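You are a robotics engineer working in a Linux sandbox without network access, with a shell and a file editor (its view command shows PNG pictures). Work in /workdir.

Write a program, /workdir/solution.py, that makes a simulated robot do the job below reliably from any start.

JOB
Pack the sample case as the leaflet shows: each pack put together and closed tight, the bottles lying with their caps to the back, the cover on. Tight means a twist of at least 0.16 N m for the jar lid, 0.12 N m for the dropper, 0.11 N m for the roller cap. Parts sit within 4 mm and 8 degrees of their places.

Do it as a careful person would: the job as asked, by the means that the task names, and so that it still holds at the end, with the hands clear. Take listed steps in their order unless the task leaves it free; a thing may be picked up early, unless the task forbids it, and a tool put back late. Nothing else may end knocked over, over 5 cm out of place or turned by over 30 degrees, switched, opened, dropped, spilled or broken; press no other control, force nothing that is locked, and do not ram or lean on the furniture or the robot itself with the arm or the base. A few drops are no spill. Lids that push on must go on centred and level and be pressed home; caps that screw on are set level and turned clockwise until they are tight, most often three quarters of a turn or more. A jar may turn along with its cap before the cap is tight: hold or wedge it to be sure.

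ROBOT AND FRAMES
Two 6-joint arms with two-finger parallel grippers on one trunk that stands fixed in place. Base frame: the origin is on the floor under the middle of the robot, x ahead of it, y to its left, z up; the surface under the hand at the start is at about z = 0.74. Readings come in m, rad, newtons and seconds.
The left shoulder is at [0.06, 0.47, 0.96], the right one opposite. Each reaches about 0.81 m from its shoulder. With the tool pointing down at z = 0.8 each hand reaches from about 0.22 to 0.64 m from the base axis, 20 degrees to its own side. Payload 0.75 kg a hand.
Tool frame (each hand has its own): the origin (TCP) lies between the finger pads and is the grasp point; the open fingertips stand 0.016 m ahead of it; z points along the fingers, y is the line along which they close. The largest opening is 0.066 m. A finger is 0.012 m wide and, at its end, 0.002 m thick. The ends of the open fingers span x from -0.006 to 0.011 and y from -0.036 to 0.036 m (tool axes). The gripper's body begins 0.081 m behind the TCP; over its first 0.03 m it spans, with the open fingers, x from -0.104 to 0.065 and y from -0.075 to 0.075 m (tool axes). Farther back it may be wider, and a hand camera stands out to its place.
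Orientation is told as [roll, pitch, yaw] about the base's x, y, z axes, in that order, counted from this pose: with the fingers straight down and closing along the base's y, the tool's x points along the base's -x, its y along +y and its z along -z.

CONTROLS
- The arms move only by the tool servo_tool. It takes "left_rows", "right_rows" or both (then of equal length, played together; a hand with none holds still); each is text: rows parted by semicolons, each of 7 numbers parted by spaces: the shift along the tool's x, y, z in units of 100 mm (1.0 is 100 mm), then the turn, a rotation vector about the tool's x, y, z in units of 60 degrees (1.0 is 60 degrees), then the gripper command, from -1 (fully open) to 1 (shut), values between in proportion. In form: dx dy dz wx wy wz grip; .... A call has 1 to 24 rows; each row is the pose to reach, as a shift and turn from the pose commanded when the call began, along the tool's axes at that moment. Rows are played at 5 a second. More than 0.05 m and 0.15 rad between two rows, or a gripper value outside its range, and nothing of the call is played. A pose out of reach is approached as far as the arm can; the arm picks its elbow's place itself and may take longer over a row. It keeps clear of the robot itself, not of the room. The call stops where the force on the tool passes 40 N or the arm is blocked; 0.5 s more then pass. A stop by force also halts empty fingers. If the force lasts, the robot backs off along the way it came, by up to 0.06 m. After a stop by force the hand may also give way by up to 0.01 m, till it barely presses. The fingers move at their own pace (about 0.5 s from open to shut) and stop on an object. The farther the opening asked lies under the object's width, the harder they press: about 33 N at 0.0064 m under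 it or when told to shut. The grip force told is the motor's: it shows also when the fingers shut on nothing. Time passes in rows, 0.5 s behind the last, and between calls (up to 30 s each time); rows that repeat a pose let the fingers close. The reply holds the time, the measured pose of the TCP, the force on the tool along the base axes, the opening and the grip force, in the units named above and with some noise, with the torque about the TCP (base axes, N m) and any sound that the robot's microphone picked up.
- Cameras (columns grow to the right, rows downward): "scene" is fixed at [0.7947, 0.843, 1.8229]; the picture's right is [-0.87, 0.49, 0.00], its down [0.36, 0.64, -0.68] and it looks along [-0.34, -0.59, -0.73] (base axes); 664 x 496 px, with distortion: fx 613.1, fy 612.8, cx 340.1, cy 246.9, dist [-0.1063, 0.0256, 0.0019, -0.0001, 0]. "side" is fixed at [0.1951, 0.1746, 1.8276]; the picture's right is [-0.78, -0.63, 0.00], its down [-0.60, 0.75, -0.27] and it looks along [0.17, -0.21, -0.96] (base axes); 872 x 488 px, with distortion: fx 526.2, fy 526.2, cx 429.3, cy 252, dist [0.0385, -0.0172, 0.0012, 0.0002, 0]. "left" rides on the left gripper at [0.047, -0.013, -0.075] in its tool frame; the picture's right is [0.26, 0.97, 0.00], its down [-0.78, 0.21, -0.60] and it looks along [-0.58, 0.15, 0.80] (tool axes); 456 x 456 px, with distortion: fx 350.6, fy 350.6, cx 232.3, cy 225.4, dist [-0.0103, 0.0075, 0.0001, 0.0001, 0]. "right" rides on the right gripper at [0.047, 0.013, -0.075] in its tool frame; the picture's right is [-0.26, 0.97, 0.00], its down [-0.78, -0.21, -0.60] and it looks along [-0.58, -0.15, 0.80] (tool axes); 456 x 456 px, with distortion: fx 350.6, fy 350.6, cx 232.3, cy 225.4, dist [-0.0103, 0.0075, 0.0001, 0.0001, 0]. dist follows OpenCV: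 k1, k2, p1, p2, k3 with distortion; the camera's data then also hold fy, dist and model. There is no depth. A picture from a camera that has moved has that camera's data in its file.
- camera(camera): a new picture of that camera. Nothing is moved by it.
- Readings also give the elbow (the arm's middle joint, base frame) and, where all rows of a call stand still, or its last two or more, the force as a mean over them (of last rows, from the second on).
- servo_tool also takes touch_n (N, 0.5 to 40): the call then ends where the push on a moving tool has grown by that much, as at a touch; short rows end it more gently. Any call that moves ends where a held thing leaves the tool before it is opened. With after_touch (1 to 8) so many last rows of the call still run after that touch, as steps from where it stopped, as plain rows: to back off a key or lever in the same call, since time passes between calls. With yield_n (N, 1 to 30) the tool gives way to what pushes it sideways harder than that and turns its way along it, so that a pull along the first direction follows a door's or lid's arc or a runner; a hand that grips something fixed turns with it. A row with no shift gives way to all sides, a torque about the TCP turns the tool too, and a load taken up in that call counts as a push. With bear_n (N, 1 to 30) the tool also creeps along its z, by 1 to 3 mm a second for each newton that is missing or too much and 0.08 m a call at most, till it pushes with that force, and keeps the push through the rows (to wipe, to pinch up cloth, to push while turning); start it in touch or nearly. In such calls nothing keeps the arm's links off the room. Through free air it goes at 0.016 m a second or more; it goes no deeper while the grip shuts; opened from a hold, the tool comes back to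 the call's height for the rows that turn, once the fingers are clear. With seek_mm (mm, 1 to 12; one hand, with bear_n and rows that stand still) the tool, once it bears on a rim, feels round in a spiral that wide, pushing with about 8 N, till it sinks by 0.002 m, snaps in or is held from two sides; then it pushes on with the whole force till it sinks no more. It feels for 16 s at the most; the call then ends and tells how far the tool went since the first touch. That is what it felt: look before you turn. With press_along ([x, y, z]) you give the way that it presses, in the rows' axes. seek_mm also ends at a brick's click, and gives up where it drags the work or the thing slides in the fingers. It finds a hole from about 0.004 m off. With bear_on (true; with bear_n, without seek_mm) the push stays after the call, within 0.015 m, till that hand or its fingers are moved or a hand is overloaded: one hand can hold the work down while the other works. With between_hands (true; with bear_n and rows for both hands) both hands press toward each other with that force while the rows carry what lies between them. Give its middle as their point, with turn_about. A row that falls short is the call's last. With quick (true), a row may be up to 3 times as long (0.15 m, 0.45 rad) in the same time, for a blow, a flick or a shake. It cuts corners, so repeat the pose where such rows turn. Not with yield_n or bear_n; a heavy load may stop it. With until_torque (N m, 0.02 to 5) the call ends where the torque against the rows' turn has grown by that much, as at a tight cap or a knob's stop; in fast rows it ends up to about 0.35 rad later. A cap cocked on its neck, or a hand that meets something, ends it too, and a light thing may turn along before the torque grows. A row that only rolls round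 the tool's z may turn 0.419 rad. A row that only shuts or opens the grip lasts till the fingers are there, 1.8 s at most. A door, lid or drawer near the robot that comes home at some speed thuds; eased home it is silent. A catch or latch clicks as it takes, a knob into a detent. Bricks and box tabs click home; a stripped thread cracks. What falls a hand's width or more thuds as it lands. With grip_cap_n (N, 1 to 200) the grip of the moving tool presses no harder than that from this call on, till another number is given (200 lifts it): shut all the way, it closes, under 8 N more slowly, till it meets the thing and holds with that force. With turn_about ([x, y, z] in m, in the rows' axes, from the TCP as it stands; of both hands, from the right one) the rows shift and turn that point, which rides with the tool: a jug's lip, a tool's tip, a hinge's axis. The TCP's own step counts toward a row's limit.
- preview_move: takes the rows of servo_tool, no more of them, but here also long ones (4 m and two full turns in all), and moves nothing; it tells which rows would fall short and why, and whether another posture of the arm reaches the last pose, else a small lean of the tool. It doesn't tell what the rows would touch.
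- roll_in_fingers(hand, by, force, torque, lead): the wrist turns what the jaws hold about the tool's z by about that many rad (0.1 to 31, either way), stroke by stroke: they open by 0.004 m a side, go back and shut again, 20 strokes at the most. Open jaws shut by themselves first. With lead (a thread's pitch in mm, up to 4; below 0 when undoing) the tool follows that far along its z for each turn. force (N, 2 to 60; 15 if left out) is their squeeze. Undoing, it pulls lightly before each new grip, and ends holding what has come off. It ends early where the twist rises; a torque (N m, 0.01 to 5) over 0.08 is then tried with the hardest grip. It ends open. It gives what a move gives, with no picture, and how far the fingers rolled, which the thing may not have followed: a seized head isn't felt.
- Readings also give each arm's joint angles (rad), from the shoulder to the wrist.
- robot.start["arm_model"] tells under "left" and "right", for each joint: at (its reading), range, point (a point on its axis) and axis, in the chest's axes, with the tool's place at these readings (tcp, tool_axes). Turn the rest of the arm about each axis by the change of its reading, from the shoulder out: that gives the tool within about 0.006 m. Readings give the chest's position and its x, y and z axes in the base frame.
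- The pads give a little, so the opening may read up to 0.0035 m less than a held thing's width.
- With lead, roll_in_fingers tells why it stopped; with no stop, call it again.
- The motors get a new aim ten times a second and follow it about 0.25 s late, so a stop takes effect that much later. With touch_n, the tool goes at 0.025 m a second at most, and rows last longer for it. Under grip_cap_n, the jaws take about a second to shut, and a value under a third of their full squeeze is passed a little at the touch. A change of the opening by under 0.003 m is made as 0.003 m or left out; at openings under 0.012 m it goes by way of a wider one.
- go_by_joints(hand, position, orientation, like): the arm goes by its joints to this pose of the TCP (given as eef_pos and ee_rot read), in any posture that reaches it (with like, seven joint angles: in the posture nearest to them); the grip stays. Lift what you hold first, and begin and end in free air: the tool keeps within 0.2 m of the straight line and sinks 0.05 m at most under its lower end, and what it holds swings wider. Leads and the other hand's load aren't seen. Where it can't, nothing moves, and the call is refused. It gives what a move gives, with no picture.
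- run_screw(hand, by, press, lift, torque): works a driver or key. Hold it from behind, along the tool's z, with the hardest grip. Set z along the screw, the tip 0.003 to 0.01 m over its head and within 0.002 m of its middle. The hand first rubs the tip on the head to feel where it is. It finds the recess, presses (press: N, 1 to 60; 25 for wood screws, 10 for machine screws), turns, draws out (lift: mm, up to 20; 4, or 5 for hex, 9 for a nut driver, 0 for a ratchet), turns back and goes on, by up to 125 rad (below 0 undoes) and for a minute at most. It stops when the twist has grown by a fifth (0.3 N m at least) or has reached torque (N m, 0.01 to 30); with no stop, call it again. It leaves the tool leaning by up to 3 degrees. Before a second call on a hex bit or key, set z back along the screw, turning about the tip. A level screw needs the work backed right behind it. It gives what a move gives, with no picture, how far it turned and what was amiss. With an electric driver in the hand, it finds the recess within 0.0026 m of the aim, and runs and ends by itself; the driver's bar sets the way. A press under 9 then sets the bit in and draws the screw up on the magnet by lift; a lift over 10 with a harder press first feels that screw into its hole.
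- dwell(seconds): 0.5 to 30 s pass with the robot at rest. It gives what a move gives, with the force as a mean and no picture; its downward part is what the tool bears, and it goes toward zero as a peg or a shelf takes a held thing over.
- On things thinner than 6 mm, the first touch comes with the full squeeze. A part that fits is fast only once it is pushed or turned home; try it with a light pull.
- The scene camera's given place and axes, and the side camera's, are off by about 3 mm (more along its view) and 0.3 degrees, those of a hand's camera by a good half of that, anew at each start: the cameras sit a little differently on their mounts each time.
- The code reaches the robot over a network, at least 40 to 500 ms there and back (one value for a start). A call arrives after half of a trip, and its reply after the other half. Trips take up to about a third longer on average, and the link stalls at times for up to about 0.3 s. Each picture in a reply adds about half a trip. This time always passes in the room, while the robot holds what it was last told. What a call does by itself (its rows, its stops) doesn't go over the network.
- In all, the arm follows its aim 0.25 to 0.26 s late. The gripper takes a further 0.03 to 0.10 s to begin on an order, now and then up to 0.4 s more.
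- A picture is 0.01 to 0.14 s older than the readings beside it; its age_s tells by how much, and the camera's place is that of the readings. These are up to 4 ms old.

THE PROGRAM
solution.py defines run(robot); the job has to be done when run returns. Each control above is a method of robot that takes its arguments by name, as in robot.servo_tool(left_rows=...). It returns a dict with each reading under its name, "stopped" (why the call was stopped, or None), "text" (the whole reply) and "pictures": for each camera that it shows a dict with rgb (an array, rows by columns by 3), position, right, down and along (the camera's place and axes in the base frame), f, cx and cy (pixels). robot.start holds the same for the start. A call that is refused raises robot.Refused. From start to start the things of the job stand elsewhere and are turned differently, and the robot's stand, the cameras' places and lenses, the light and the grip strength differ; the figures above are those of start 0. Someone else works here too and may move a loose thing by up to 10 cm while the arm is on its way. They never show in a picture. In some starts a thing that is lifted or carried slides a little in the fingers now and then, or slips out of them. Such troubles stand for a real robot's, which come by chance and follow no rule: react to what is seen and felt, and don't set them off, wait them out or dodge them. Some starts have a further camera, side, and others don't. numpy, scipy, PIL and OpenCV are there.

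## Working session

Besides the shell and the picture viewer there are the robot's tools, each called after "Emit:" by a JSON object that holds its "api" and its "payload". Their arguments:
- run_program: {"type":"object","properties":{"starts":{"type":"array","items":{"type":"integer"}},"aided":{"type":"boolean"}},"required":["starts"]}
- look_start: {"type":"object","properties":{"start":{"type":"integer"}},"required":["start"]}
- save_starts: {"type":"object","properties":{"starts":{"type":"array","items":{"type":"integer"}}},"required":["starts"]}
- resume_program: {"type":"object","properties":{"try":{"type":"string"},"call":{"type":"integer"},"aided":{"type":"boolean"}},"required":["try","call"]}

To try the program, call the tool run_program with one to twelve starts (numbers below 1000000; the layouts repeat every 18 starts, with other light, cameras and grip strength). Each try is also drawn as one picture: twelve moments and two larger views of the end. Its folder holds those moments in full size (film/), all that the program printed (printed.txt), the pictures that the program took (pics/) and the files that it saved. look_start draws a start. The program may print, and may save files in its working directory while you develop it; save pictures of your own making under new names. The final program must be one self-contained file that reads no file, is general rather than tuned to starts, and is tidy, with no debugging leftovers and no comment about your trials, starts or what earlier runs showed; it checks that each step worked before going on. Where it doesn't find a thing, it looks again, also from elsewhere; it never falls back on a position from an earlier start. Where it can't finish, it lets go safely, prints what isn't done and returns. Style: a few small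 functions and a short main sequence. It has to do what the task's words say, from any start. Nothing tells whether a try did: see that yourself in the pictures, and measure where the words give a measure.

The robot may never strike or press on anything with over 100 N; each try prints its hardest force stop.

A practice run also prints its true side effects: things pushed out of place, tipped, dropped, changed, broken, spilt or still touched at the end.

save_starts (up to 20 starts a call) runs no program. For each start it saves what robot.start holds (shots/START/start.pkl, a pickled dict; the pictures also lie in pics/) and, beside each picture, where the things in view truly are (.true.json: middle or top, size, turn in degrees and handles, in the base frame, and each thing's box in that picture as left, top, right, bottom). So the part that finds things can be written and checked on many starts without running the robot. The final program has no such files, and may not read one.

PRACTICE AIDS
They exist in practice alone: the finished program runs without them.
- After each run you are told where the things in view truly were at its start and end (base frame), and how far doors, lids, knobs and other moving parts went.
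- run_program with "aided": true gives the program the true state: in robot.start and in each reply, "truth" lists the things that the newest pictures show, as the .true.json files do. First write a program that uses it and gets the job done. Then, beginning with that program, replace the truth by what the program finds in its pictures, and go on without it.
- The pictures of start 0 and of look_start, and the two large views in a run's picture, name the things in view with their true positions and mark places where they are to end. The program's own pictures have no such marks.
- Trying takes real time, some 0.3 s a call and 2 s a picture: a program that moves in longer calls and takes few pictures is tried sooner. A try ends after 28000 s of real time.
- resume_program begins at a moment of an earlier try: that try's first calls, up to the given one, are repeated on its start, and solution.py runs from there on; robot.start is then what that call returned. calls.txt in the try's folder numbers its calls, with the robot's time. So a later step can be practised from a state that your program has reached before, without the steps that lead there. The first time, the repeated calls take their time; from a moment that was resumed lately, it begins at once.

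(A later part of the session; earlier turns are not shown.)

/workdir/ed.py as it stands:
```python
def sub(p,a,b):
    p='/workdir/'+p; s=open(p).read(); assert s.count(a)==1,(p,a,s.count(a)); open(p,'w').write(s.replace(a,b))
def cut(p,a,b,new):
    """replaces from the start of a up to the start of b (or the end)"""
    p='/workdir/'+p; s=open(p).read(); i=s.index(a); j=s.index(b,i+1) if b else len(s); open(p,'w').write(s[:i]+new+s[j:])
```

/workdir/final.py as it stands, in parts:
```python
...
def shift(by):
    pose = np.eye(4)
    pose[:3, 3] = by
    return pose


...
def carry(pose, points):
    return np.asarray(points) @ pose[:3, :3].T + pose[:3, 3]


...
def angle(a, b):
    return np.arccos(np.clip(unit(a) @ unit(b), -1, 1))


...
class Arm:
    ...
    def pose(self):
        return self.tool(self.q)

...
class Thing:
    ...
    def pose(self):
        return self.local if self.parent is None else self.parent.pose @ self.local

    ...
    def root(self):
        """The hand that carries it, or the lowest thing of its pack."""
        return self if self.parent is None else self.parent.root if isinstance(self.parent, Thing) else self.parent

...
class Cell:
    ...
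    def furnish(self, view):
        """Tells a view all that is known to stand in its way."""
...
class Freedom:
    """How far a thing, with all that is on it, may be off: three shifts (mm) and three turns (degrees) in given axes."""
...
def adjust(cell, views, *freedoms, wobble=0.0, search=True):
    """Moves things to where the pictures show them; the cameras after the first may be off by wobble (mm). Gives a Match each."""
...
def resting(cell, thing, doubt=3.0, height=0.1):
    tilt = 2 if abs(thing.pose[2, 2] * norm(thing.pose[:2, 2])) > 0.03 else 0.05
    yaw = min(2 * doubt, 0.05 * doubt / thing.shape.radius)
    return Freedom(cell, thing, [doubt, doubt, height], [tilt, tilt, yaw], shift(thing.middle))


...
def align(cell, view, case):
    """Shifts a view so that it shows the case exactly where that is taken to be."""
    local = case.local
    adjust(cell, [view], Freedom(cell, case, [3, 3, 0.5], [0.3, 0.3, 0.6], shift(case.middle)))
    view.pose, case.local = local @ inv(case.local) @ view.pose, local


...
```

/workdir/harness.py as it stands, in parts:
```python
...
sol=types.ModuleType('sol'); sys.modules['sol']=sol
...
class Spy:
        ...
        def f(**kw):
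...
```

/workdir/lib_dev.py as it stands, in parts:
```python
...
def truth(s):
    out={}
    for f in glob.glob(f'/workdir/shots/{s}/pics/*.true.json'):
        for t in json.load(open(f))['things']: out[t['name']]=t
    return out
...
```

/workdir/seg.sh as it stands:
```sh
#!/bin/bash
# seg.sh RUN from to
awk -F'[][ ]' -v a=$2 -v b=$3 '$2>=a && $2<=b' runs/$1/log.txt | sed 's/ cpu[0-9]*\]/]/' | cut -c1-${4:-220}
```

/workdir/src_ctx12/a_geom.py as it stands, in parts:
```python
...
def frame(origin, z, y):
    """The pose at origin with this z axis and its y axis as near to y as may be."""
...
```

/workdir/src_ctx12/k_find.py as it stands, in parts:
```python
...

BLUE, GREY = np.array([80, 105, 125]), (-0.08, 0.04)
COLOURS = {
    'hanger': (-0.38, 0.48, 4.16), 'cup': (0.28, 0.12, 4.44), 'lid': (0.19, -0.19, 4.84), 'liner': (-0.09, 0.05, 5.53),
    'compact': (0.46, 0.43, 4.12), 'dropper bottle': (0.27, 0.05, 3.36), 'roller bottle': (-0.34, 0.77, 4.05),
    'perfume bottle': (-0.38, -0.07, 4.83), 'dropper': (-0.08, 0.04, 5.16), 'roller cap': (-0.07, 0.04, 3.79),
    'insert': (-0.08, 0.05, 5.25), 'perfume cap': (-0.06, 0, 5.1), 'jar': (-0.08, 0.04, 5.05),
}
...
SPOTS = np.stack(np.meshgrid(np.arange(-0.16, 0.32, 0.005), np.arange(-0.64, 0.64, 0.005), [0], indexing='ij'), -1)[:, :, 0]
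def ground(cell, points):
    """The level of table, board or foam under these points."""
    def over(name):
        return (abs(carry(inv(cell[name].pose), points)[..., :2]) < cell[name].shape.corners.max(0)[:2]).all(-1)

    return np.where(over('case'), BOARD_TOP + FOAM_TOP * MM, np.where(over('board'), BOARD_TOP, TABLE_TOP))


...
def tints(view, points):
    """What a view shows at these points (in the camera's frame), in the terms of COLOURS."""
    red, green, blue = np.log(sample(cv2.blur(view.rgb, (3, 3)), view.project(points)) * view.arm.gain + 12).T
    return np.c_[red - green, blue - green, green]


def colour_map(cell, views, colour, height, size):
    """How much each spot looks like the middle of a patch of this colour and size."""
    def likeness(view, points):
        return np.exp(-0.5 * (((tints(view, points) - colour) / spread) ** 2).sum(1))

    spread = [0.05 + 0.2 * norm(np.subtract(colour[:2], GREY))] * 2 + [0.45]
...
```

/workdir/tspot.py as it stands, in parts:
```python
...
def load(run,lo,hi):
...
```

View /workdir/view/a.png

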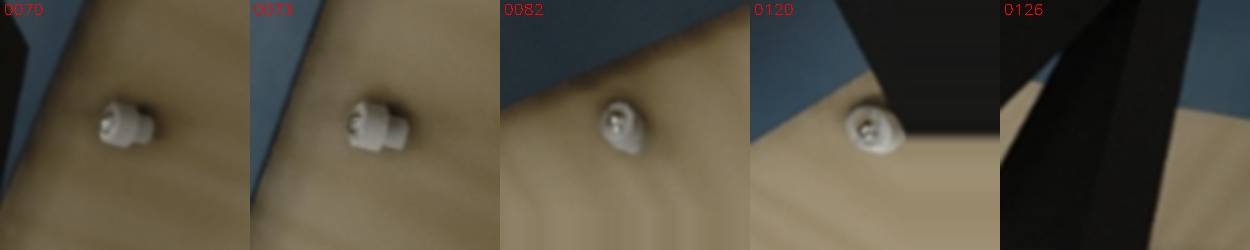

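```bash
cd /workdir; python3 - <<'EOF'
from ed import sub
sub('src/k_find.py','''        return np.exp(-0.5 * (((tints(view, points) - colour) / spread) ** 2).sum(1))
''','''        glow = np.outer(ground(cell, carry(view.pose, points)) == TABLE_TOP, WOOD_GLOW)
        return np.exp(-0.5 * (((tints(view, points) - glow - colour) / spread) ** 2).sum(1))
''')
sub('src/k_find.py','''BLUE, GREY = np.array([80, 105, 125]), (-0.08, 0.04)''','''BLUE, GREY, WOOD_GLOW = np.array([80, 105, 125]), (-0.08, 0.04), (0.07, -0.07, 0)''')
EOF
cat > tglow.py <<'EOF'
from tspot import *
for run in sorted(glob.glob('runs/04[1-4]*')+glob.glob('runs/05[15]*')):
    run=run[5:]; cps=sorted(glob.glob(f'runs/{run}/cp_*'))
    if len(cps)<2 or 'surveyed' not in cps[0]: continue
    n=int(cps[0].split('cp_')[1][:4]); f=sorted(glob.glob(f'runs/{run}/looks/*.pkl'))[0]; truth=pickle.load(open(f,'rb'))[3]
    b=np.array(truth['board']['centre']) if 'board' in truth else None
    fs=[f for f in sorted(glob.glob(f'runs/{run}/looks/*.pkl')) if int(f[-8:-4])<=n]; truth=pickle.load(open(fs[-1],'rb'))[3]
    if 'board' not in truth: continue
    off=[k for k,t in truth.items() if k in COLOURS and (abs((np.array(t['centre'])-truth['board']['centre'])[:2])>[.16,.44]).any()]
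    if not off: continue
    cell,views=load(run,0,n); c2=pickle.load(open(cps[1],'rb'))[0]
    cell.left.gain,cell.right.gain=c2.left.gain,c2.right.gain
    for v in views: cell.furnish(v)
    spots=carry(cell['board'].pose,SPOTS.reshape(-1,3))
    for name in off:
        th=cell[name]; low,size,high=np.sort(np.ptp(th.shape.corners,axis=0))/2; row=[]
        for g in ((0,0,0),(.04,-.04,0),(.07,-.07,0),(.1,-.1,0)):
            sol.WOOD_GLOW=g
            sc=np.maximum(*(colour_map(cell,views,COLOURS[name],z,size) for z in (low,high))).ravel(); near=norm((spots-truth[name]['centre'])[:,:2],axis=1)<.015
            row.append((round(sc[near].max(),2),round(sc[~near&(ground(cell,spots)==TABLE_TOP)&(norm((spots-truth[name]['centre'])[:,:2],axis=1)>.06)].max(),2)))
        print(run,name,[tuple(map(float,r)) for r in row],flush=True)
EOF
timeout 570 python3 tglow.py
```

```text
041_start1 perfume bottle [(0.29, 0.11), (0.29, 0.14), (0.24, 0.15), (0.17, 0.15)]
042_start10 dropper bottle [(0.14, 0.04), (0.19, 0.05), (0.2, 0.05), (0.19, 0.04)]
042_start10 perfume cap [(0.32, 0.23), (0.22, 0.21), (0.05, 0.22), (0.09, 0.21)]
042_start4 liner [(0.14, 0.18), (0.07, 0.07), (0.05, 0.04), (0.05, 0.06)]
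042_start7 dropper bottle [(0.11, 0.04), (0.16, 0.04), (0.19, 0.04), (0.2, 0.03)]
044_start11 jar [(0.24, 0.15), (0.28, 0.16), (0.19, 0.15), (0.05, 0.15)]
051_start30 jar [(0.28, 0.17), (0.31, 0.19), (0.22, 0.17), (0.03, 0.11)]
051_start30 perfume bottle [(0.18, 0.01), (0.23, 0.03), (0.24, 0.04), (0.21, 0.05)]
051_start32 jar [(0.23, 0.19), (0.28, 0.17), (0.2, 0.1), (0.04, 0.12)]
051_start32 perfume cap [(0.26, 0.28), (0.16, 0.28), (0.08, 0.28), (0.06, 0.29)]
051_start33 insert [(0.35, 0.19), (0.34, 0.23), (0.18, 0.25), (0.07, 0.19)]
055_start127 perfume bottle [(0.06, 0.07), (0.07, 0.08), (0.07, 0.09), (0.07, 0.09)]
055_start133 dropper bottle [(0.1, 0.01), (0.15, 0.01), (0.18, 0.01), (0.2, 0.01)]
055_start136 dropper bottle [(0.13, 0.05), (0.18, 0.05), (0.21, 0.05), (0.23, 0.04)]
055_start136 perfume cap [(0.32, 0.25), (0.31, 0.25), (0.16, 0.25), (0.03, 0.25)]
055_start137 jar [(0.21, 0.13), (0.27, 0.14), (0.21, 0.11), (0.1, 0.11)]
055_start138 jar [(0.29, 0.14), (0.3, 0.17), (0.19, 0.11), (0.08, 0.11)]
055_start138 perfume bottle [(0.24, 0.01), (0.27, 0.02), (0.26, 0.02), (0.22, 0.03)]
055_start141 insert [(0.08, 0.23), (0.3, 0.23), (0.39, 0.24), (0.29, 0.25)]
```

```bash
cd /workdir; ./seg.sh 055_start137 1200 1513 230 | grep -v "adjust ('cover'.*\] \[[0-9]*, [0-9]*, [0-9]*, [0-9]*, [0-9]*\]" | cut -c1-215 | awk 'NR<=400' | grep -v "^\[1[34][0-9]* [0-9]*s\]   adjust ('cover', [^)]*) \[[0-9, ]*\]$" | tail -62
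```

```text
[1309 2367s] == put_in_cover
[1312 2369s]   held cover [] [] [0.0, 0.0, -0.0, -0.0, 0.0, 0.0]
[1319 2387s]   adjust ('cover', [0.1, -0.4, -0.0, 0.4, -6.3, -0.3], 0.19) ('case', [0.4, -2.1, -0.8, -0.0, -0.0, 0.1], 0.47) [243, 179, 433, 18, 0, 0, 61, 25, 25, 20, 0, 15, 62, 18, 62, 369, 6, 0, 0, 10, 54, 30, 34,
[1319 2387s]   adjust ('cover', [0.4, 0.2, 0.1, 0.2, -0.2, -0.1], 0.2) ('case', [0.1, 0.1, -0.2, -0.0, -0.0, -0.0], 0.45) [241, 183, 434, 1, 0, 0, 59, 28, 24, 19, 0, 18, 65, 16, 64, 411, 0, 0, 0, 12, 56, 31, 34, 0, 
[1319 2387s]     true? cover d=[6.8, -0.8, 0.7] tilt 7/0 case d=[4.1, -5.8, -1.0] tilt 0/0
[1319 2387s]     true? cover d=[6.8, -0.8, 0.7] tilt 7/0 case d=[4.1, -5.8, -1.0] tilt 0/0
[1333 2404s]     lowered [6.2, 4.7, 2.3, 0.2, -0.2, -0.4, -0.1, -0.4, -1.1, -4.0, -7.3] [-2.29, 3.21, -7.3] tips 79.568 over 19.3
[1338 2409s]     lowered [0.9, -1.3, -5.2] [-0.35, 1.02, -5.15] tips 80.262 over 20.018
[1342 2414s]     lowered [-0.4, -1.7, -4.6] [-0.85, 0.92, -4.56] tips 80.18 over 19.906
[1346 2418s]     lowered [1.2, -2.2, -4.6] [-0.5, 1.76, -4.61] tips 80.117 over 19.878
[1352 2425s]     lowered [1.4, -1.8, -4.3, -7.8] [-1.87, 1.4, -7.84] tips 79.62 over 19.283
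[1358 2431s]     lowered [1.0, -2.5, -5.3] [-0.45, 2.82, -5.34] tips 80.487 over 20.193
[1365 2439s]     lowered [1.7, -0.8, -4.2, -7.7] [-0.52, 1.37, -7.68] tips 79.492 over 19.277
[1370 2444s]     lowered [0.7, -2.3, -5.0] [-0.28, 1.05, -5.05] tips 80.126 over 19.897
[1374 2449s]     lowered [0.7, -1.7, -4.8] [-1.48, 1.01, -4.83] tips 80.401 over 20.099
[1378 2453s]     lowered [1.7, -1.2, -4.7] [-0.46, 0.88, -4.74] tips 80.36 over 20.136
[1381 2457s]     lowered [1.6, -1.5, -5.1] [-0.17, 1.88, -5.1] tips 80.771 over 20.526
[1381 2457s] TROUBLE the cover did not go into its seat
[1384 2461s] == put_in_cover
[1389 2470s]   held cover [] [] [0.0, 0.0, 0.0, 0.0, -0.0, -0.0]
[1395 2477s]     lowered [0.2, -1.1] [0.09, 0.51, -0.97] tips 58.602 over 0.973
[1402 2488s]   adjust ('hanger', [0.4, -0.7, 0.0, 0.0, 0.0, -0.4], 0.59) [139]
[1406 2498s]   adjust ('case', [-1.2, 0.7, -0.0, 0.0, 0.0, -0.3], 0.46) [414, 11, 0, 0, 98, 81, 52, 56, 0, 33, 94, 16, 34]
[1409 2504s] TROUBLE the cover is not where it was
[1432 2547s] found cover [5.18, -0.2, 0.13, 0.0] 5.053
[1432 2547s]     true? cover d=[2.8, -4.8, -0.3] tilt 0/0
[1432 2547s] == put_in_cover
[1436 2563s]   adjust ('case', [-2.1, -0.6, -0.0, -0.0, -0.0, 0.1], 0.49) [317, 19, 0, 0, 81, 43, 27, 31, 0, 21, 72, 19, 88]
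[1436 2563s]   adjust ('hanger', [-0.0, 0.1, 0.0, -0.0, 0.0, -0.2], 0.46) [192]
[1440 2571s] grasp cover left 1.82 [-0.25, 0.67, -0.24, -0.41, 1.53, -0.61]
[1443 2579s]     true? cover d=[3.5, -4.6, -0.3] tilt 0/0
[1447 2584s]   closed on cover 23.2 [0.67, -0.34, 0.84]
[1450 2587s]   held cover [] [] [0.0, 0.0, 0.0, 0.0, 0.0, 0.0]
[1455 2597s]   held cover [] [] [0.0, 0.0, 0.0, 0.0, 0.0, 0.0]
[1463 2619s]   adjust ('cover', [-1.9, -1.3, -1.0, -0.1, 2.0, 0.2], 0.2) ('case', [-0.4, 4.3, 0.8, -0.0, -0.0, -0.1], 0.31) [309, 225, 429, 7, 3, 0, 63, 49, 22, 25, 4, 22, 76, 18, 78, 353, 0, 0, 0, 62, 26, 25, 23, 0
[1463 2619s]   adjust ('cover', [-0.9, -0.6, -1.3, 0.6, 0.6, 0.1], 0.16) ('case', [0.1, 0.0, -0.4, -0.0, -0.0, -0.1], 0.38) [308, 236, 457, 1, 0, 0, 68, 46, 26, 21, 0, 20, 78, 15, 82, 404, 24, 0, 0, 64, 23, 15, 18, 
[1463 2619s]     true? cover d=[3.6, -0.6, 1.9] tilt 2/0 case d=[2.7, -0.5, 0.4] tilt 0/0
[1463 2619s]     true? cover d=[3.6, -0.6, 1.9] tilt 2/0 case d=[2.7, -0.5, 0.4] tilt 0/0
[1474 2632s]   said servo_tool ['stopped in row 2 (left hand): the force on the tool passed its limit at 40 N (the readings are from after the stop); the commanded pose is now the measured one'] [[0.731, 0.777, 0.0,
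[1474 2632s] TROUBLE the left arm was stopped: stopped in row 2 (left hand): the force on the tool passed its limit at 40 N (the readings are from after the stop); the commanded pose is now the measured one
[1477 2637s] == put_in_cover
[1480 2640s]   held cover [] [] [0.0, 0.0, 0.0, -0.0, -0.0, -0.0]
[1488 2660s]   adjust ('cover', [-1.3, 0.2, 0.5, -0.0, -3.5, 0.7], 0.23) ('case', [0.1, -3.4, -0.6, -0.0, -0.0, 0.7], 0.38) [259, 201, 464, 20, 0, 0, 64, 55, 26, 33, 0, 18, 57, 13, 89, 388, 25, 6, 4, 39, 23, 19, 19,
[1488 2660s]   adjust ('cover', [-0.1, 0.2, -0.4, -0.3, 0.1, 0.6], 0.25) ('case', [0.3, -0.1, -0.4, 0.0, -0.0, 0.1], 0.41) [259, 206, 471, 1, 0, 0, 63, 53, 23, 32, 0, 22, 61, 13, 86, 409, 23, 3, 0, 47, 20, 20, 20, 1
[1488 2660s]     true? cover d=[4.0, -0.3, -2.2] tilt 4/2 case d=[3.2, -3.0, -0.9] tilt 0/0
[1488 2660s]     true? cover d=[4.0, -0.3, -2.2] tilt 4/2 case d=[3.2, -3.0, -0.9] tilt 0/0
[1503 2678s]     lowered [3.7, 2.4, 1.5, 1.6, 3.3, 1.7, 0.8, -0.9, -0.2, 0.9, 0.7, 0.5, 0.1] [0.02, 0.66, -1.94] tips 62.685 over 1.937
[1512 2691s]   adjust ('case', [-0.9, -1.6, 0.0, 0.0, -0.0, -0.9], 0.3) [473, 14, 0, 0, 99, 62, 53, 40, 0, 22, 98, 18, 114, 330, 28, 8, 6, 77, 58, 37, 33, 5, 21, 94, 20, 102]
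[1512 2691s]   adjust ('case', [-0.0, 0.1, 0.2, -0.1, -0.1, 0.0], 0.33) [523, 0, 0, 0, 99, 56, 54, 29, 0, 27, 97, 21, 118]
[1512 2691s]   adjust ('case', [0.9, -1.3, 0.3, 0.1, 0.0, -0.2], 0.29) [341, 10, 0, 0, 79, 49, 33, 27, 0, 28, 92, 20, 109]
[1512 2691s]   adjust ('cover', [0.1, -0.4, -0.1, -0.0, 0.2, 0.1], 0.3) [200, 216]
[1512 2691s]   adjust ('cover', [1.8, -0.0, 0.0, -0.0, 0.1, 0.3], 0.14) [187, 220]
[1512 2691s]   adjust ('cover', [3.3, -0.5, 0.1, -0.1, 0.0, 0.5], 0.11) [198, 198]
[1512 2691s]   adjust ('cover', [-2.0, -0.7, -0.1, -0.0, 0.1, 0.1], 0.18) [203, 255]
[1512 2691s]   adjust ('cover', [-0.8, -0.6, 0.0, 0.0, 0.1, 0.4], 0.14) [291, 254]
[1512 2691s]   adjust ('cover', [-3.4, -0.9, -0.1, 0.1, -0.0, -0.1], 0.15) [200, 258]
[1512 2691s]   adjust ('cover', [-0.3, -0.8, 0.0, -0.1, 0.0, 1.0], 0.17) [213, 235]
[1512 2691s]   adjust ('cover', [-3.0, 0.2, -0.1, -0.1, -0.0, 0.5], 0.15) [192, 259]
[1512 2691s]   adjust ('cover', [-0.4, -1.9, 0.0, 0.1, -0.1, -0.3], 0.16) [193, 259]
[1512 2691s] seated? cover 4.002 1.428
[1512 2691s]     true? cover d=[3.2, -3.6, 0.2] tilt 0/0
[1513 2698s] END left: []
```

```bash
cd /workdir; ./seg.sh 055_start138 405 450 330 | cut -c1-420 | head -30; sed -n 428,434p runs/055_start138/calls.txt | cut -c1-300
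```

```text
[408 849s]     lowered [-1.4, 0.1, -1.7, -1.5, -1.4, -2.9, -6.1] [-0.51, 1.49, -6.13] tips 50.874 over 13.878
[413 853s]   adjust ('cup', [-1.0, -0.5, 0.8, 0.0, -0.0, -0.0], 0.66) [144]
[413 853s]     gap? cup 96 0
[413 853s]     true? cup d=[6.3, 3.2, 0.0] tilt 0/0
[413 853s] == put_in_liner
[418 867s]   adjust ('case', [0.1, -0.5, 0.0, 0.0, -0.0, 0.1], 0.74) [472, 35, 0]
[418 867s]   adjust ('dropper bottle', [-0.6, -0.1, 0.0, -0.0, -0.0, -0.0], 0.59) [93]
[422 876s]   adjust ('lid', [0.1, -0.4, 0.0, -0.0, -0.0, -0.1], 0.73) [96]
[425 880s]   adjust ('cover', [-6.4, -5.5, -0.0, -0.0, 0.0, -0.2], 0.26) [289]
[428 884s]   adjust ('liner', [0.2, 0.1, 0.0, 0.0, 0.0, -0.0], 0.97) [65]
[428 884s] grasp liner left 1.742 [-0.67, 0.64, 0.02, 0.35, 1.34, 0.52]
[432 891s]   adjust ('liner', [0.6, 0.1, 0.0, 0.0, 0.0, -0.2], 0.97) [98]
[432 891s]     true? liner d=[3.3, 0.7, 0.2] tilt 0/0
[433 892s]   said servo_tool ['stopped in row 2 (left hand): the force on the tool passed its limit at 48 N (the readings are from after the stop); the commanded pose is now the measured one'] [[0.674, 0.609, 0.0, 1.609, -0.386, 1.326, -0.473], [0.225, -0.449, 0.0, 2.04, -0.003, 1.55, 0.225]]
[433 892s] TROUBLE the left arm was stopped: stopped in row 2 (left hand): the force on the tool passed its limit at 48 N (the readings are from after the stop); the commanded pose is now the measured one
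[437 896s] == put_in_liner
[441 905s]   adjust ('case', [0.3, -1.3, -0.0, -0.0, 0.0, 0.3], 0.72) [495, 44, 78]
[441 905s]   adjust ('dropper bottle', [-0.3, -1.1, 0.0, 0.0, -0.0, -0.0], 0.51) [67]
[445 914s]   adjust ('liner', [-0.2, 0.1, 0.0, 0.0, -0.0, -0.1], 0.97) [74]
[445 914s]   adjust ('lid', [0.2, -0.5, 0.0, -0.0, 0.0, -0.1], 0.68) [97]
[448 918s]   adjust ('cover', [-3.9, -2.1, -0.0, -0.0, 0.0, -0.0], 0.14) [196]
[448 918s] TROUBLE the cover is not where it was
428 884.2 s camera
429 887.4 s servo_tool
430 890.0 s servo_tool
431 891.1 s dwell
432 891.2 s camera
433 892.4 s servo_tool
434 893.4 s servo_tool
```

```bash
cd /workdir; ./seg.sh 055_start137 1190 1308 230 | grep "true?\|lowered\|==\|closed" | cut -c1-200 | head -24; python3 - <<'EOF'
import cv2,glob,numpy as np
fs=sorted(f for f in glob.glob('runs/055_start137/s_*cover[12].jpg')); print(fs)
ims=[cv2.imread(f) for f in fs]
for im,f in zip(ims,fs): cv2.putText(im,f[-22:-4],(3,14),0,.5,(0,255,255),1)
cv2.imwrite('view/a.png',cv2.resize(np.vstack([np.hstack(ims[0::2]),np.hstack(ims[1::2])]),None,fx=.85,fy=.85,interpolation=cv2.INTER_AREA))
EOF
```

```text
[1192 2195s]     lowered [0.6, -0.8, 1.3, 0.4] [-1.22, -0.37, -2.08] tips 26.891 over 2.075
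[1203 2211s]     true? compact d=[3.1, -4.0, -0.1] tilt 0/0
[1203 2211s] == put_in_cover
[1217 2244s]     true? cover d=[4.1, -5.2, -0.3] tilt 1/0
[1221 2250s]   closed on cover 23.2 [-0.1, -0.35, 0.84]
[1237 2285s]     true? cover d=[6.0, -1.5, 1.6] tilt 3/4 case d=[5.6, -5.9, 3.4] tilt 0/0
[1237 2285s]     true? cover d=[6.0, -1.5, 1.6] tilt 3/4 case d=[5.6, -5.9, 3.4] tilt 0/0
[1251 2302s]     lowered [3.9, 5.2, 2.8, 1.9, 3.2, 2.4, 2.4, 2.8, 0.3, -1.6, -4.5, -7.4] [0.11, 4.75, -7.39] tips 80.247 over 15.392
[1257 2308s]     lowered [1.1, -1.1, -4.5, -7.8] [-2.37, 1.11, -7.84] tips 80.001 over 15.198
[1263 2315s]     lowered [-4.4, -2.1, -4.9] [0.63, 1.11, -4.88] tips 80.57 over 15.794
[1268 2320s]     lowered [1.6, -1.1, -4.5, -7.8] [-0.69, 1.23, -7.76] tips 80.093 over 15.276
[1272 2325s]     lowered [1.5, -0.7, -4.1, -7.2] [-1.54, 0.37, -7.16] tips 79.344 over 14.472
[1276 2330s]     lowered [0.8, -1.6, -4.8] [0.49, 0.56, -4.84] tips 80.134 over 15.324
[1283 2338s]     lowered [1.8, -1.0, -3.7, -6.9] [-1.46, 1.64, -6.86] tips 79.094 over 14.192
[1289 2344s]     lowered [0.8, -1.9, -4.7] [0.13, 0.77, -4.69] tips 79.79 over 15.0
[1291 2346s]     lowered [-5.4] [0.44, 0.54, -5.39] tips 88.179 over 23.39
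[1300 2356s]     lowered [6.5, 3.3, 1.7, -1.0, -3.9, -7.2] [-3.07, 2.59, -7.23] tips 79.554 over 14.773
[1306 2363s]     lowered [-1.3, -1.5, -4.3, -7.6] [-1.1, 1.75, -7.65] tips 79.613 over 14.757
['runs/055_start137/s_1237_mate_cover1.jpg', 'runs/055_start137/s_1237_mate_cover2.jpg', 'runs/055_start137/s_1319_mate_cover1.jpg', 'runs/055_start137/s_1319_mate_cover2.jpg', 'runs/055_start137/s_1463_mate_cover1.jpg', 'runs/055_start137/s_1463_mate_cover2.jpg', 'runs/055_start137/s_1488_mate_cover1.jpg', 'runs/055_start137/s_1488_mate_cover2.jpg']
```

View /workdir/view/a.png

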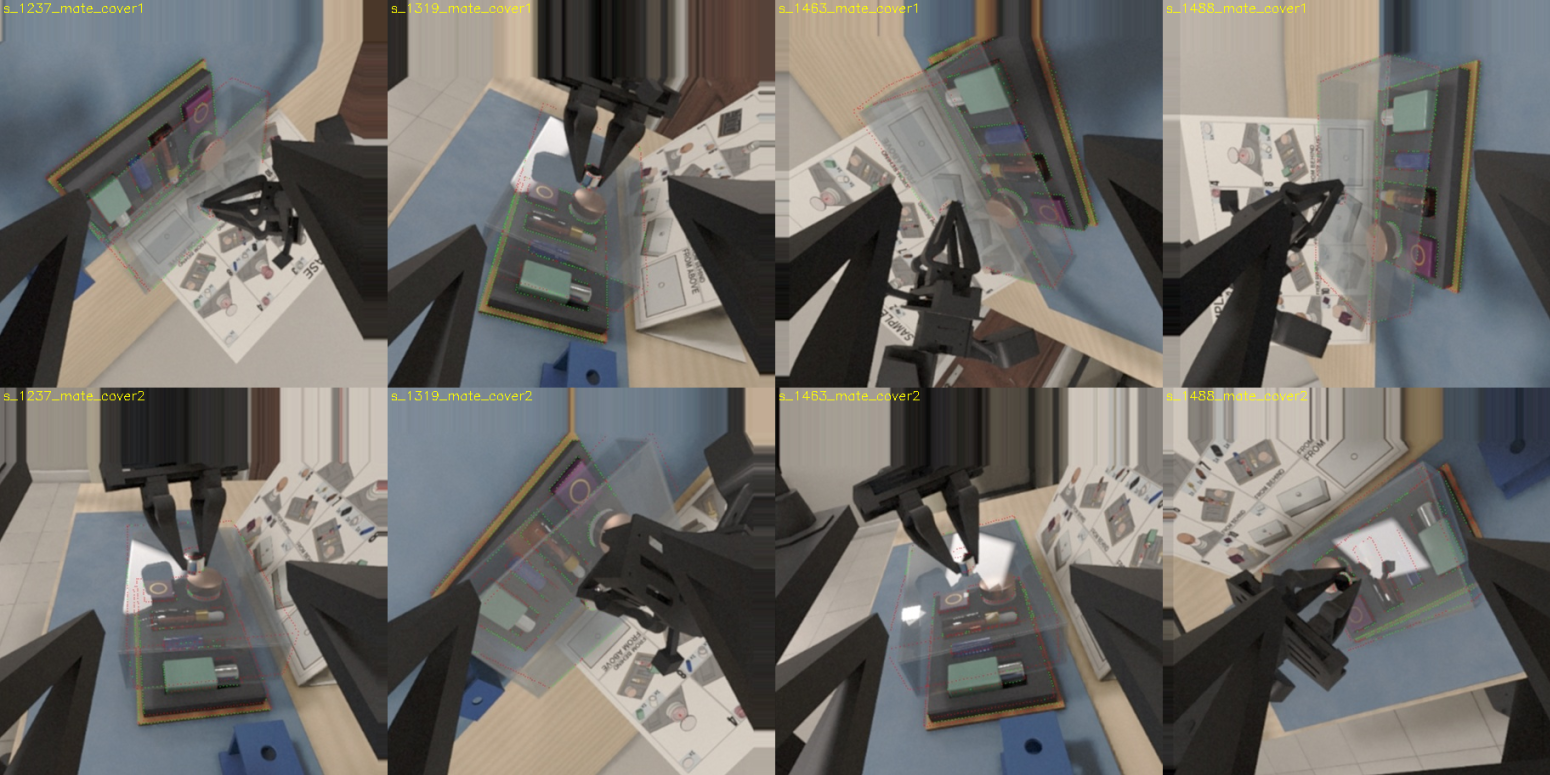

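```bash
cd /workdir; cat > tcover.py <<'EOF'
from tspot import *
sol.note=lambda *a:None
def cases():
    for f in sorted(glob.glob('runs/0[45]*/s_*_mate_cover0.jpg')):
        run=f.split('/')[1]; n=int(f.split('s_')[-1][:4]); fs=[int(g[-8:-4]) for g in sorted(glob.glob(f'runs/{run}/looks/*.pkl')) if int(g[-8:-4])<=n][-3:]
        if len(fs)==3: yield run,fs
def err(cell,truth):
    c,k=cell['cover'],cell['case']; d=(c.middle-truth['cover']['centre'])-(k.middle-truth['case']['centre'])
    yaw=lambda T:np.degrees(np.arctan2(T[1,0],T[0,0]))
    dy=((yaw(c.pose)-yaw(k.pose))-(truth['cover']['yaw']-truth['case']['yaw'])+45)%90-45
    return [*(d*1000),dy,angle(c.pose[:3,2],Z)/DEG-truth['cover']['tilt']]
def v_old(cell,view,views,thing,case):
    for search in (True,False):
        adjust(cell,views,Freedom(cell,thing,[1.5]*3,[.55,3,.55],thing.root.pose@shift(PADS)),resting(cell,case,2,1),wobble=1,search=search)
def v_none(cell,view,views,thing,case): pass
def v_own(cell,view,views,thing,case):
    return adjust(cell,[view],resting(cell,case,3,1))[0]
def mk(sh,tu,own=True,both=False):
    def f(cell,view,views,thing,case):
        if own: v_own(cell,view,views,thing,case)
        for v in views: align(cell,v,case)
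        for search in (True,False):
            adjust(cell,[view]*both+views,Freedom(cell,thing,sh,tu,thing.root.pose@shift(PADS)),search=search)
    return f
V=dict(old=v_old,none=v_none,own=v_own,a=mk([1.5]*3,[.55,3,.55]),b=mk([1]*3,[.55,2,.55]),c=mk([1.5]*3,[.55,3,.55],False))
if __name__=='__main__':
    R={k:[] for k in V}
    for run,fs in cases():
        line=f'{run[:3]}/{run[9:]}:{fs[-1]}'
        for k,f in V.items():
            cell,views=load(run,fs[0],fs[-1])
            if len(views)!=3 or views[0].arm is views[1].arm or 'cover' not in views[-1].truth: break
            m=f(cell,views[0],views[1:],cell['cover'],cell['case']); e=err(cell,views[-1].truth); R[k].append(e)
            line+=f' {k} '+','.join(f'{x:.0f}' for x in e)+(f' ({m.share:.2f},{m.count:.0f})' if m else '')
        else: print(line,'T',round(views[-1].truth['cover']['tilt']),flush=True)
    for k,e in R.items(): print(k,np.sqrt((np.array(e)**2).mean(0)).round(2),abs(np.array(e)).max(0).round(1))
EOF
timeout 580 python3 tcover.py
```

```text
042/10:1220 old 1,1,-3,-0,1 none -0,2,-1,0,1 own 0,2,-1,0,1 (0.40,672) a 3,1,-2,-0,1 b 2,1,-1,-0,1 c 3,1,-2,0,1 T 0
042/2:1295 old 1,1,-0,-0,-0 none 1,1,-1,0,-0 own 1,-0,-0,-0,-0 (0.39,598) a 1,1,-1,-0,-0 b 1,1,-1,-0,-0 c 1,1,-1,0,0 T 1
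042/4:1197 old 0,-0,-1,-0,1 none 0,-0,-1,-0,1 own 1,-1,-1,0,1 (0.33,667) a 1,-0,-1,-0,1 b 1,-0,-1,-0,1 c 1,-0,-1,-0,0 T 0
042/5:1267 old -0,-0,-0,-0,1 none -0,2,3,-0,-0 own -2,1,3,-1,-0 (0.36,654) a -1,-1,-0,-1,0 b -2,1,1,-1,-0 c -1,-0,0,-1,0 T 1
042/6:1390 old -0,1,-1,-0,0 none -0,1,-1,-0,1 own -1,1,-1,0,1 (0.41,640) a -0,1,-1,-0,0 b -0,1,-1,-0,0 c 0,1,-1,-1,0 T 0
042/7:1593 old 1,-1,-0,0,1 none 1,2,0,1,1 own 0,-0,1,1,1 (0.47,633) a 1,-1,-1,0,1 b 1,-1,-0,0,1 c 1,-1,-1,0,1 T 0
042/8:1447 old -0,2,-1,-0,-0 none -2,1,-1,-0,-0 own -0,0,-1,0,-0 (0.32,644) a 0,1,-1,-0,-0 b 0,0,-1,-0,0 c 0,2,-1,-0,-0 T 1
044/11:1218 old 2,0,-1,1,0 none 1,-0,-0,1,0 own 2,-0,-1,1,0 (0.37,644) a 1,0,-1,1,0 b 1,0,-1,1,0 c 1,0,-1,1,0 T 0
044/5:1290 old 1,-1,-0,-0,0 none -0,-0,4,-0,-0 own 1,-1,4,-0,-0 (0.39,663) a 1,-1,-1,0,0 b 0,-0,1,0,1 c 1,-1,-1,-0,0 T 1
050/9:1471 old 1,-0,-0,1,0 none 0,-0,-0,1,0 own 1,-1,-1,1,0 (0.31,548) a 1,0,-0,1,1 b 1,0,-0,1,1 c 1,0,-0,1,1 T 0
051/30:1376 old 0,1,0,0,-0 none 0,-1,-0,1,-0 own 1,-0,-1,1,-0 (0.40,664) a 1,1,-1,0,-0 b 0,1,-1,0,-0 c 0,1,-0,0,-0 T 1
051/31:1317 old 2,0,-1,-0,1 none 1,1,-1,-0,0 own 2,-0,-1,1,0 (0.37,449) a 1,1,-2,0,0 b 2,0,-1,0,1 c 2,0,-1,-0,0 T 0
051/32:1282 old 1,0,-2,0,1 none 2,-0,-1,1,1 own 2,-1,-0,1,1 (0.40,651) a 2,0,-1,0,1 b 1,0,-1,0,1 c 2,0,-1,0,0 T 0
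051/33:1230 old 0,1,1,-1,1 none -1,1,-2,-0,1 own -0,1,-1,-0,1 (0.35,640) a 0,0,1,-1,1 b 0,0,1,-1,1 c 1,1,-3,-1,1 T 0
051/35:1330 old 2,1,-1,1,1 none 1,-1,-1,1,1 own 2,-1,-1,1,1 (0.42,658) a 1,0,-1,0,0 b 1,0,-1,0,0 c 1,0,-1,0,0 T 0
052/34:1436 old 0,-1,-0,-0,1 none 0,-0,-0,-0,1 own -0,-2,-1,-1,1 (0.48,640) a 0,-1,-1,-0,1 b 0,-1,-1,-0,1 c 0,-1,-1,-0,1 T 0
055/127:1255 old 1,-2,-2,0,-0 none 0,-1,-1,-0,-0 own 1,-2,-2,-0,-0 (0.36,684) a 1,-1,-3,0,-1 b 1,-1,-3,0,-1 c 1,-2,-2,0,-1 T 1
055/129:1370 old 2,2,-3,-0,0 none 1,2,-3,1,-0 own 1,1,-2,1,-0 (0.30,573) a 1,-0,-2,0,-0 b 1,-0,-2,0,-0 c 1,0,-3,1,-0 T 1
055/132:1293 old 1,-0,0,0,0 none 1,1,-0,2,0 own 0,0,-1,1,0 (0.32,658) a 2,0,-1,0,0 b 2,0,-1,0,0 c 1,-0,-0,0,1 T 0
055/133:1350 old 1,0,1,-1,-1 none 1,1,-1,-0,-0 own 1,1,0,-0,-0 (0.44,646) a 1,-0,2,-1,-1 b 1,0,1,-1,-1 c 1,0,1,-1,-0 T 1
055/135:1234 old 1,0,-0,0,1 none -1,-0,-0,1,0 own 0,-1,-1,2,0 (0.22,662) a 1,-0,-2,1,1 b 1,-1,-2,1,1 c 1,-0,-2,0,1 T 0
055/136:1357 old 2,-0,-1,1,1 none 2,0,-1,2,1 own 1,-2,-1,1,1 (0.27,625) a 1,-0,-1,0,1 b 1,-1,-1,0,1 c 1,1,-1,1,1 T 0
055/137:1236 old 0,5,-1,4,-1 none -0,5,2,4,-4 own -0,5,1,4,-4 (0.34,652) a -0,4,1,3,-3 b -0,5,1,3,-4 c -0,5,1,3,-4 T 4
055/137:1318 old 3,5,1,8,7 none 3,0,-1,8,0 own 5,1,-1,8,0 (0.29,626) a 4,2,-3,8,4 b 4,2,-2,8,5 c 4,2,-2,8,4 T 0
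055/137:1462 old 1,-0,2,-4,2 none -0,1,2,-4,0 own 1,0,3,-4,0 (0.27,648) a 2,2,-0,-3,1 b 2,-0,1,-4,1 c 2,2,-1,-3,1 T 0
055/137:1486 old 1,2,0,4,2 none 3,-4,-0,6,-1 own 2,1,-0,5,-1 (0.31,637) a 7,0,-2,6,1 b 3,2,-1,4,1 c 7,-1,-1,6,1 T 2
055/138:1623 old -1,-1,-0,-3,0 none -1,-1,3,-4,-1 own 0,-2,3,-3,-1 (0.39,637) a -0,-1,-1,-2,0 b 0,-3,2,-3,4 c -1,-2,-0,-4,1 T 1
055/139:1675 old 1,-0,-1,0,1 none 1,-1,-1,-0,0 own 2,-1,-1,0,0 (0.37,445) a 1,-0,-1,0,1 b 1,-0,-1,0,1 c 1,-0,-1,0,1 T 1
055/141:1759 old 1,-0,-1,0,0 none -1,0,-2,1,1 own -0,-1,-1,0,1 (0.31,628) a 2,0,-1,0,0 b 1,0,-1,0,0 c 2,0,-1,0,0 T 0
old [1.13 1.51 1.28 2.07 1.48] [2.6 4.8 3.2 8.3 6.7]
none [1.27 1.41 1.52 2.36 0.89] [3.4 4.6 4.2 7.8 3.7]
own [1.52 1.36 1.52 2.27 0.89] [5.1 4.9 3.7 7.6 3.7]
a [1.89 1.07 1.42 2.08 1.09] [7.  3.9 2.9 7.7 4.1]
b [1.38 1.36 1.31 2.03 1.45] [3.9 5.2 2.8 7.8 4.7]
c [1.84 1.31 1.35 2.19 1.25] [6.6 4.9 3.1 7.9 4.5]
```

```bash
cd /workdir; cat > tcover2.py <<'EOF'
from tcover import *
import tcover,time
def axes(thing): 
    tool=thing.root.pose; return frame(carry(tool,PADS),thing.pose[:3,2],tool[:3,1])
def mk2(seq,final):
    def f(cell,view,views,thing,case):
        adjust(cell,views,resting(cell,case,2,1),wobble=1)
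        for v in views: align(cell,v,case)
        for tu in seq:
            m,=adjust(cell,views,Freedom(cell,thing,[1.5]*3,tu,axes(thing)))
        if final: m,=adjust(cell,views,Freedom(cell,thing,[1]*3,final,axes(thing)),search=False)
        return m
    return f
V=dict(old=v_old,d=mk2([(.5,.5,4),(.5,3,.5)],None),e=mk2([(.5,.5,4),(.5,3,.5),(.5,.5,2)],None),f=mk2([(.5,3,.5),(.5,.5,4)],(.5,1,1)))
R={k:[] for k in V}
for run,fs in cases():
    line=f'{run[:3]}/{run[9:]}:{fs[-1]}'
    for k,f in V.items():
        cell,views=load(run,fs[0],fs[-1])
        if len(views)!=3 or views[0].arm is views[1].arm or 'cover' not in views[-1].truth: break
        t=time.time(); m=f(cell,views[0],views[1:],cell['cover'],cell['case']); e=err(cell,views[-1].truth); R[k].append(e)
        line+=f' {k} '+','.join(f'{x:.0f}' for x in e)+(f' ({m.share:.2f})' if m else '')
    else:
        if max(abs(np.array(r[-1])).max() for r in R.values())>2.2: print(line,'T',round(views[-1].truth['cover']['tilt']),round(time.time()-t,1),flush=True)
for k,e in R.items(): print(k,np.sqrt((np.array(e)**2).mean(0)).round(2),abs(np.array(e)).max(0).round(1))
EOF
timeout 580 python3 tcover2.py; grep -n "def frame" -A6 src/a_geom.py
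```

```text
042/10:1220 old 1,1,-3,-0,1 d 3,2,-2,-0,1 (0.36) e 3,2,-2,-0,1 (0.37) f 3,2,-2,-0,1 (0.36) T 0 2.1
051/31:1317 old 2,0,-1,-0,1 d 1,1,-2,-0,0 (0.35) e 2,1,-2,-0,0 (0.37) f 1,1,-2,-0,0 (0.36) T 0 2.3
055/127:1255 old 1,-2,-2,0,-0 d 1,-2,-2,0,-1 (0.50) e 1,-2,-2,0,-1 (0.51) f 1,-2,-2,0,-1 (0.51) T 1 2.1
055/129:1370 old 2,2,-3,-0,0 d 2,2,-3,-0,0 (0.39) e 2,2,-3,-0,0 (0.40) f 1,-1,-3,0,-0 (0.38) T 1 2.0
055/137:1236 old 0,5,-1,4,-1 d 1,3,-0,3,-2 (0.21) e 2,1,-1,0,-2 (0.25) f 2,1,-3,0,-1 (0.27) T 4 2.3
055/137:1318 old 3,5,1,8,7 d 2,-0,-0,1,1 (0.47) e 2,-0,-0,1,1 (0.51) f 2,2,0,1,3 (0.36) T 0 2.2
055/137:1462 old 1,-0,2,-4,2 d 3,-0,-0,0,0 (0.40) e 3,-0,-1,0,0 (0.40) f 3,-0,-0,0,0 (0.39) T 0 2.3
055/137:1486 old 1,2,0,4,2 d 2,0,0,0,-1 (0.34) e 2,0,-0,0,-0 (0.35) f 1,0,0,1,0 (0.28) T 2 2.1
055/138:1623 old -1,-1,-0,-3,0 d 1,1,-1,0,-0 (0.46) e 1,1,-1,0,-0 (0.46) f 1,0,-1,-1,-0 (0.43) T 1 2.2
old [1.13 1.51 1.28 2.07 1.48] [2.6 4.8 3.2 8.3 6.7]
d [1.35 0.97 1.13 0.7  0.66] [2.8 3.  3.5 3.  2. ]
e [1.47 0.85 1.19 0.44 0.65] [3.  2.  3.5 1.1 1.9]
f [1.35 0.76 1.28 0.48 0.76] [2.9 1.6 2.7 1.3 2.8]
57:def frame(origin, z, y):
58-    """The pose at origin with this z axis and its y axis as near to y as may be."""
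59-    pose = shift(origin)
60-    pose[:3, 2] = unit(z)
61-    pose[:3, 0] = unit(np.cross(y, z))
62-    pose[:3, 1] = np.cross(pose[:3, 2], pose[:3, 0])
63-    return pose
```

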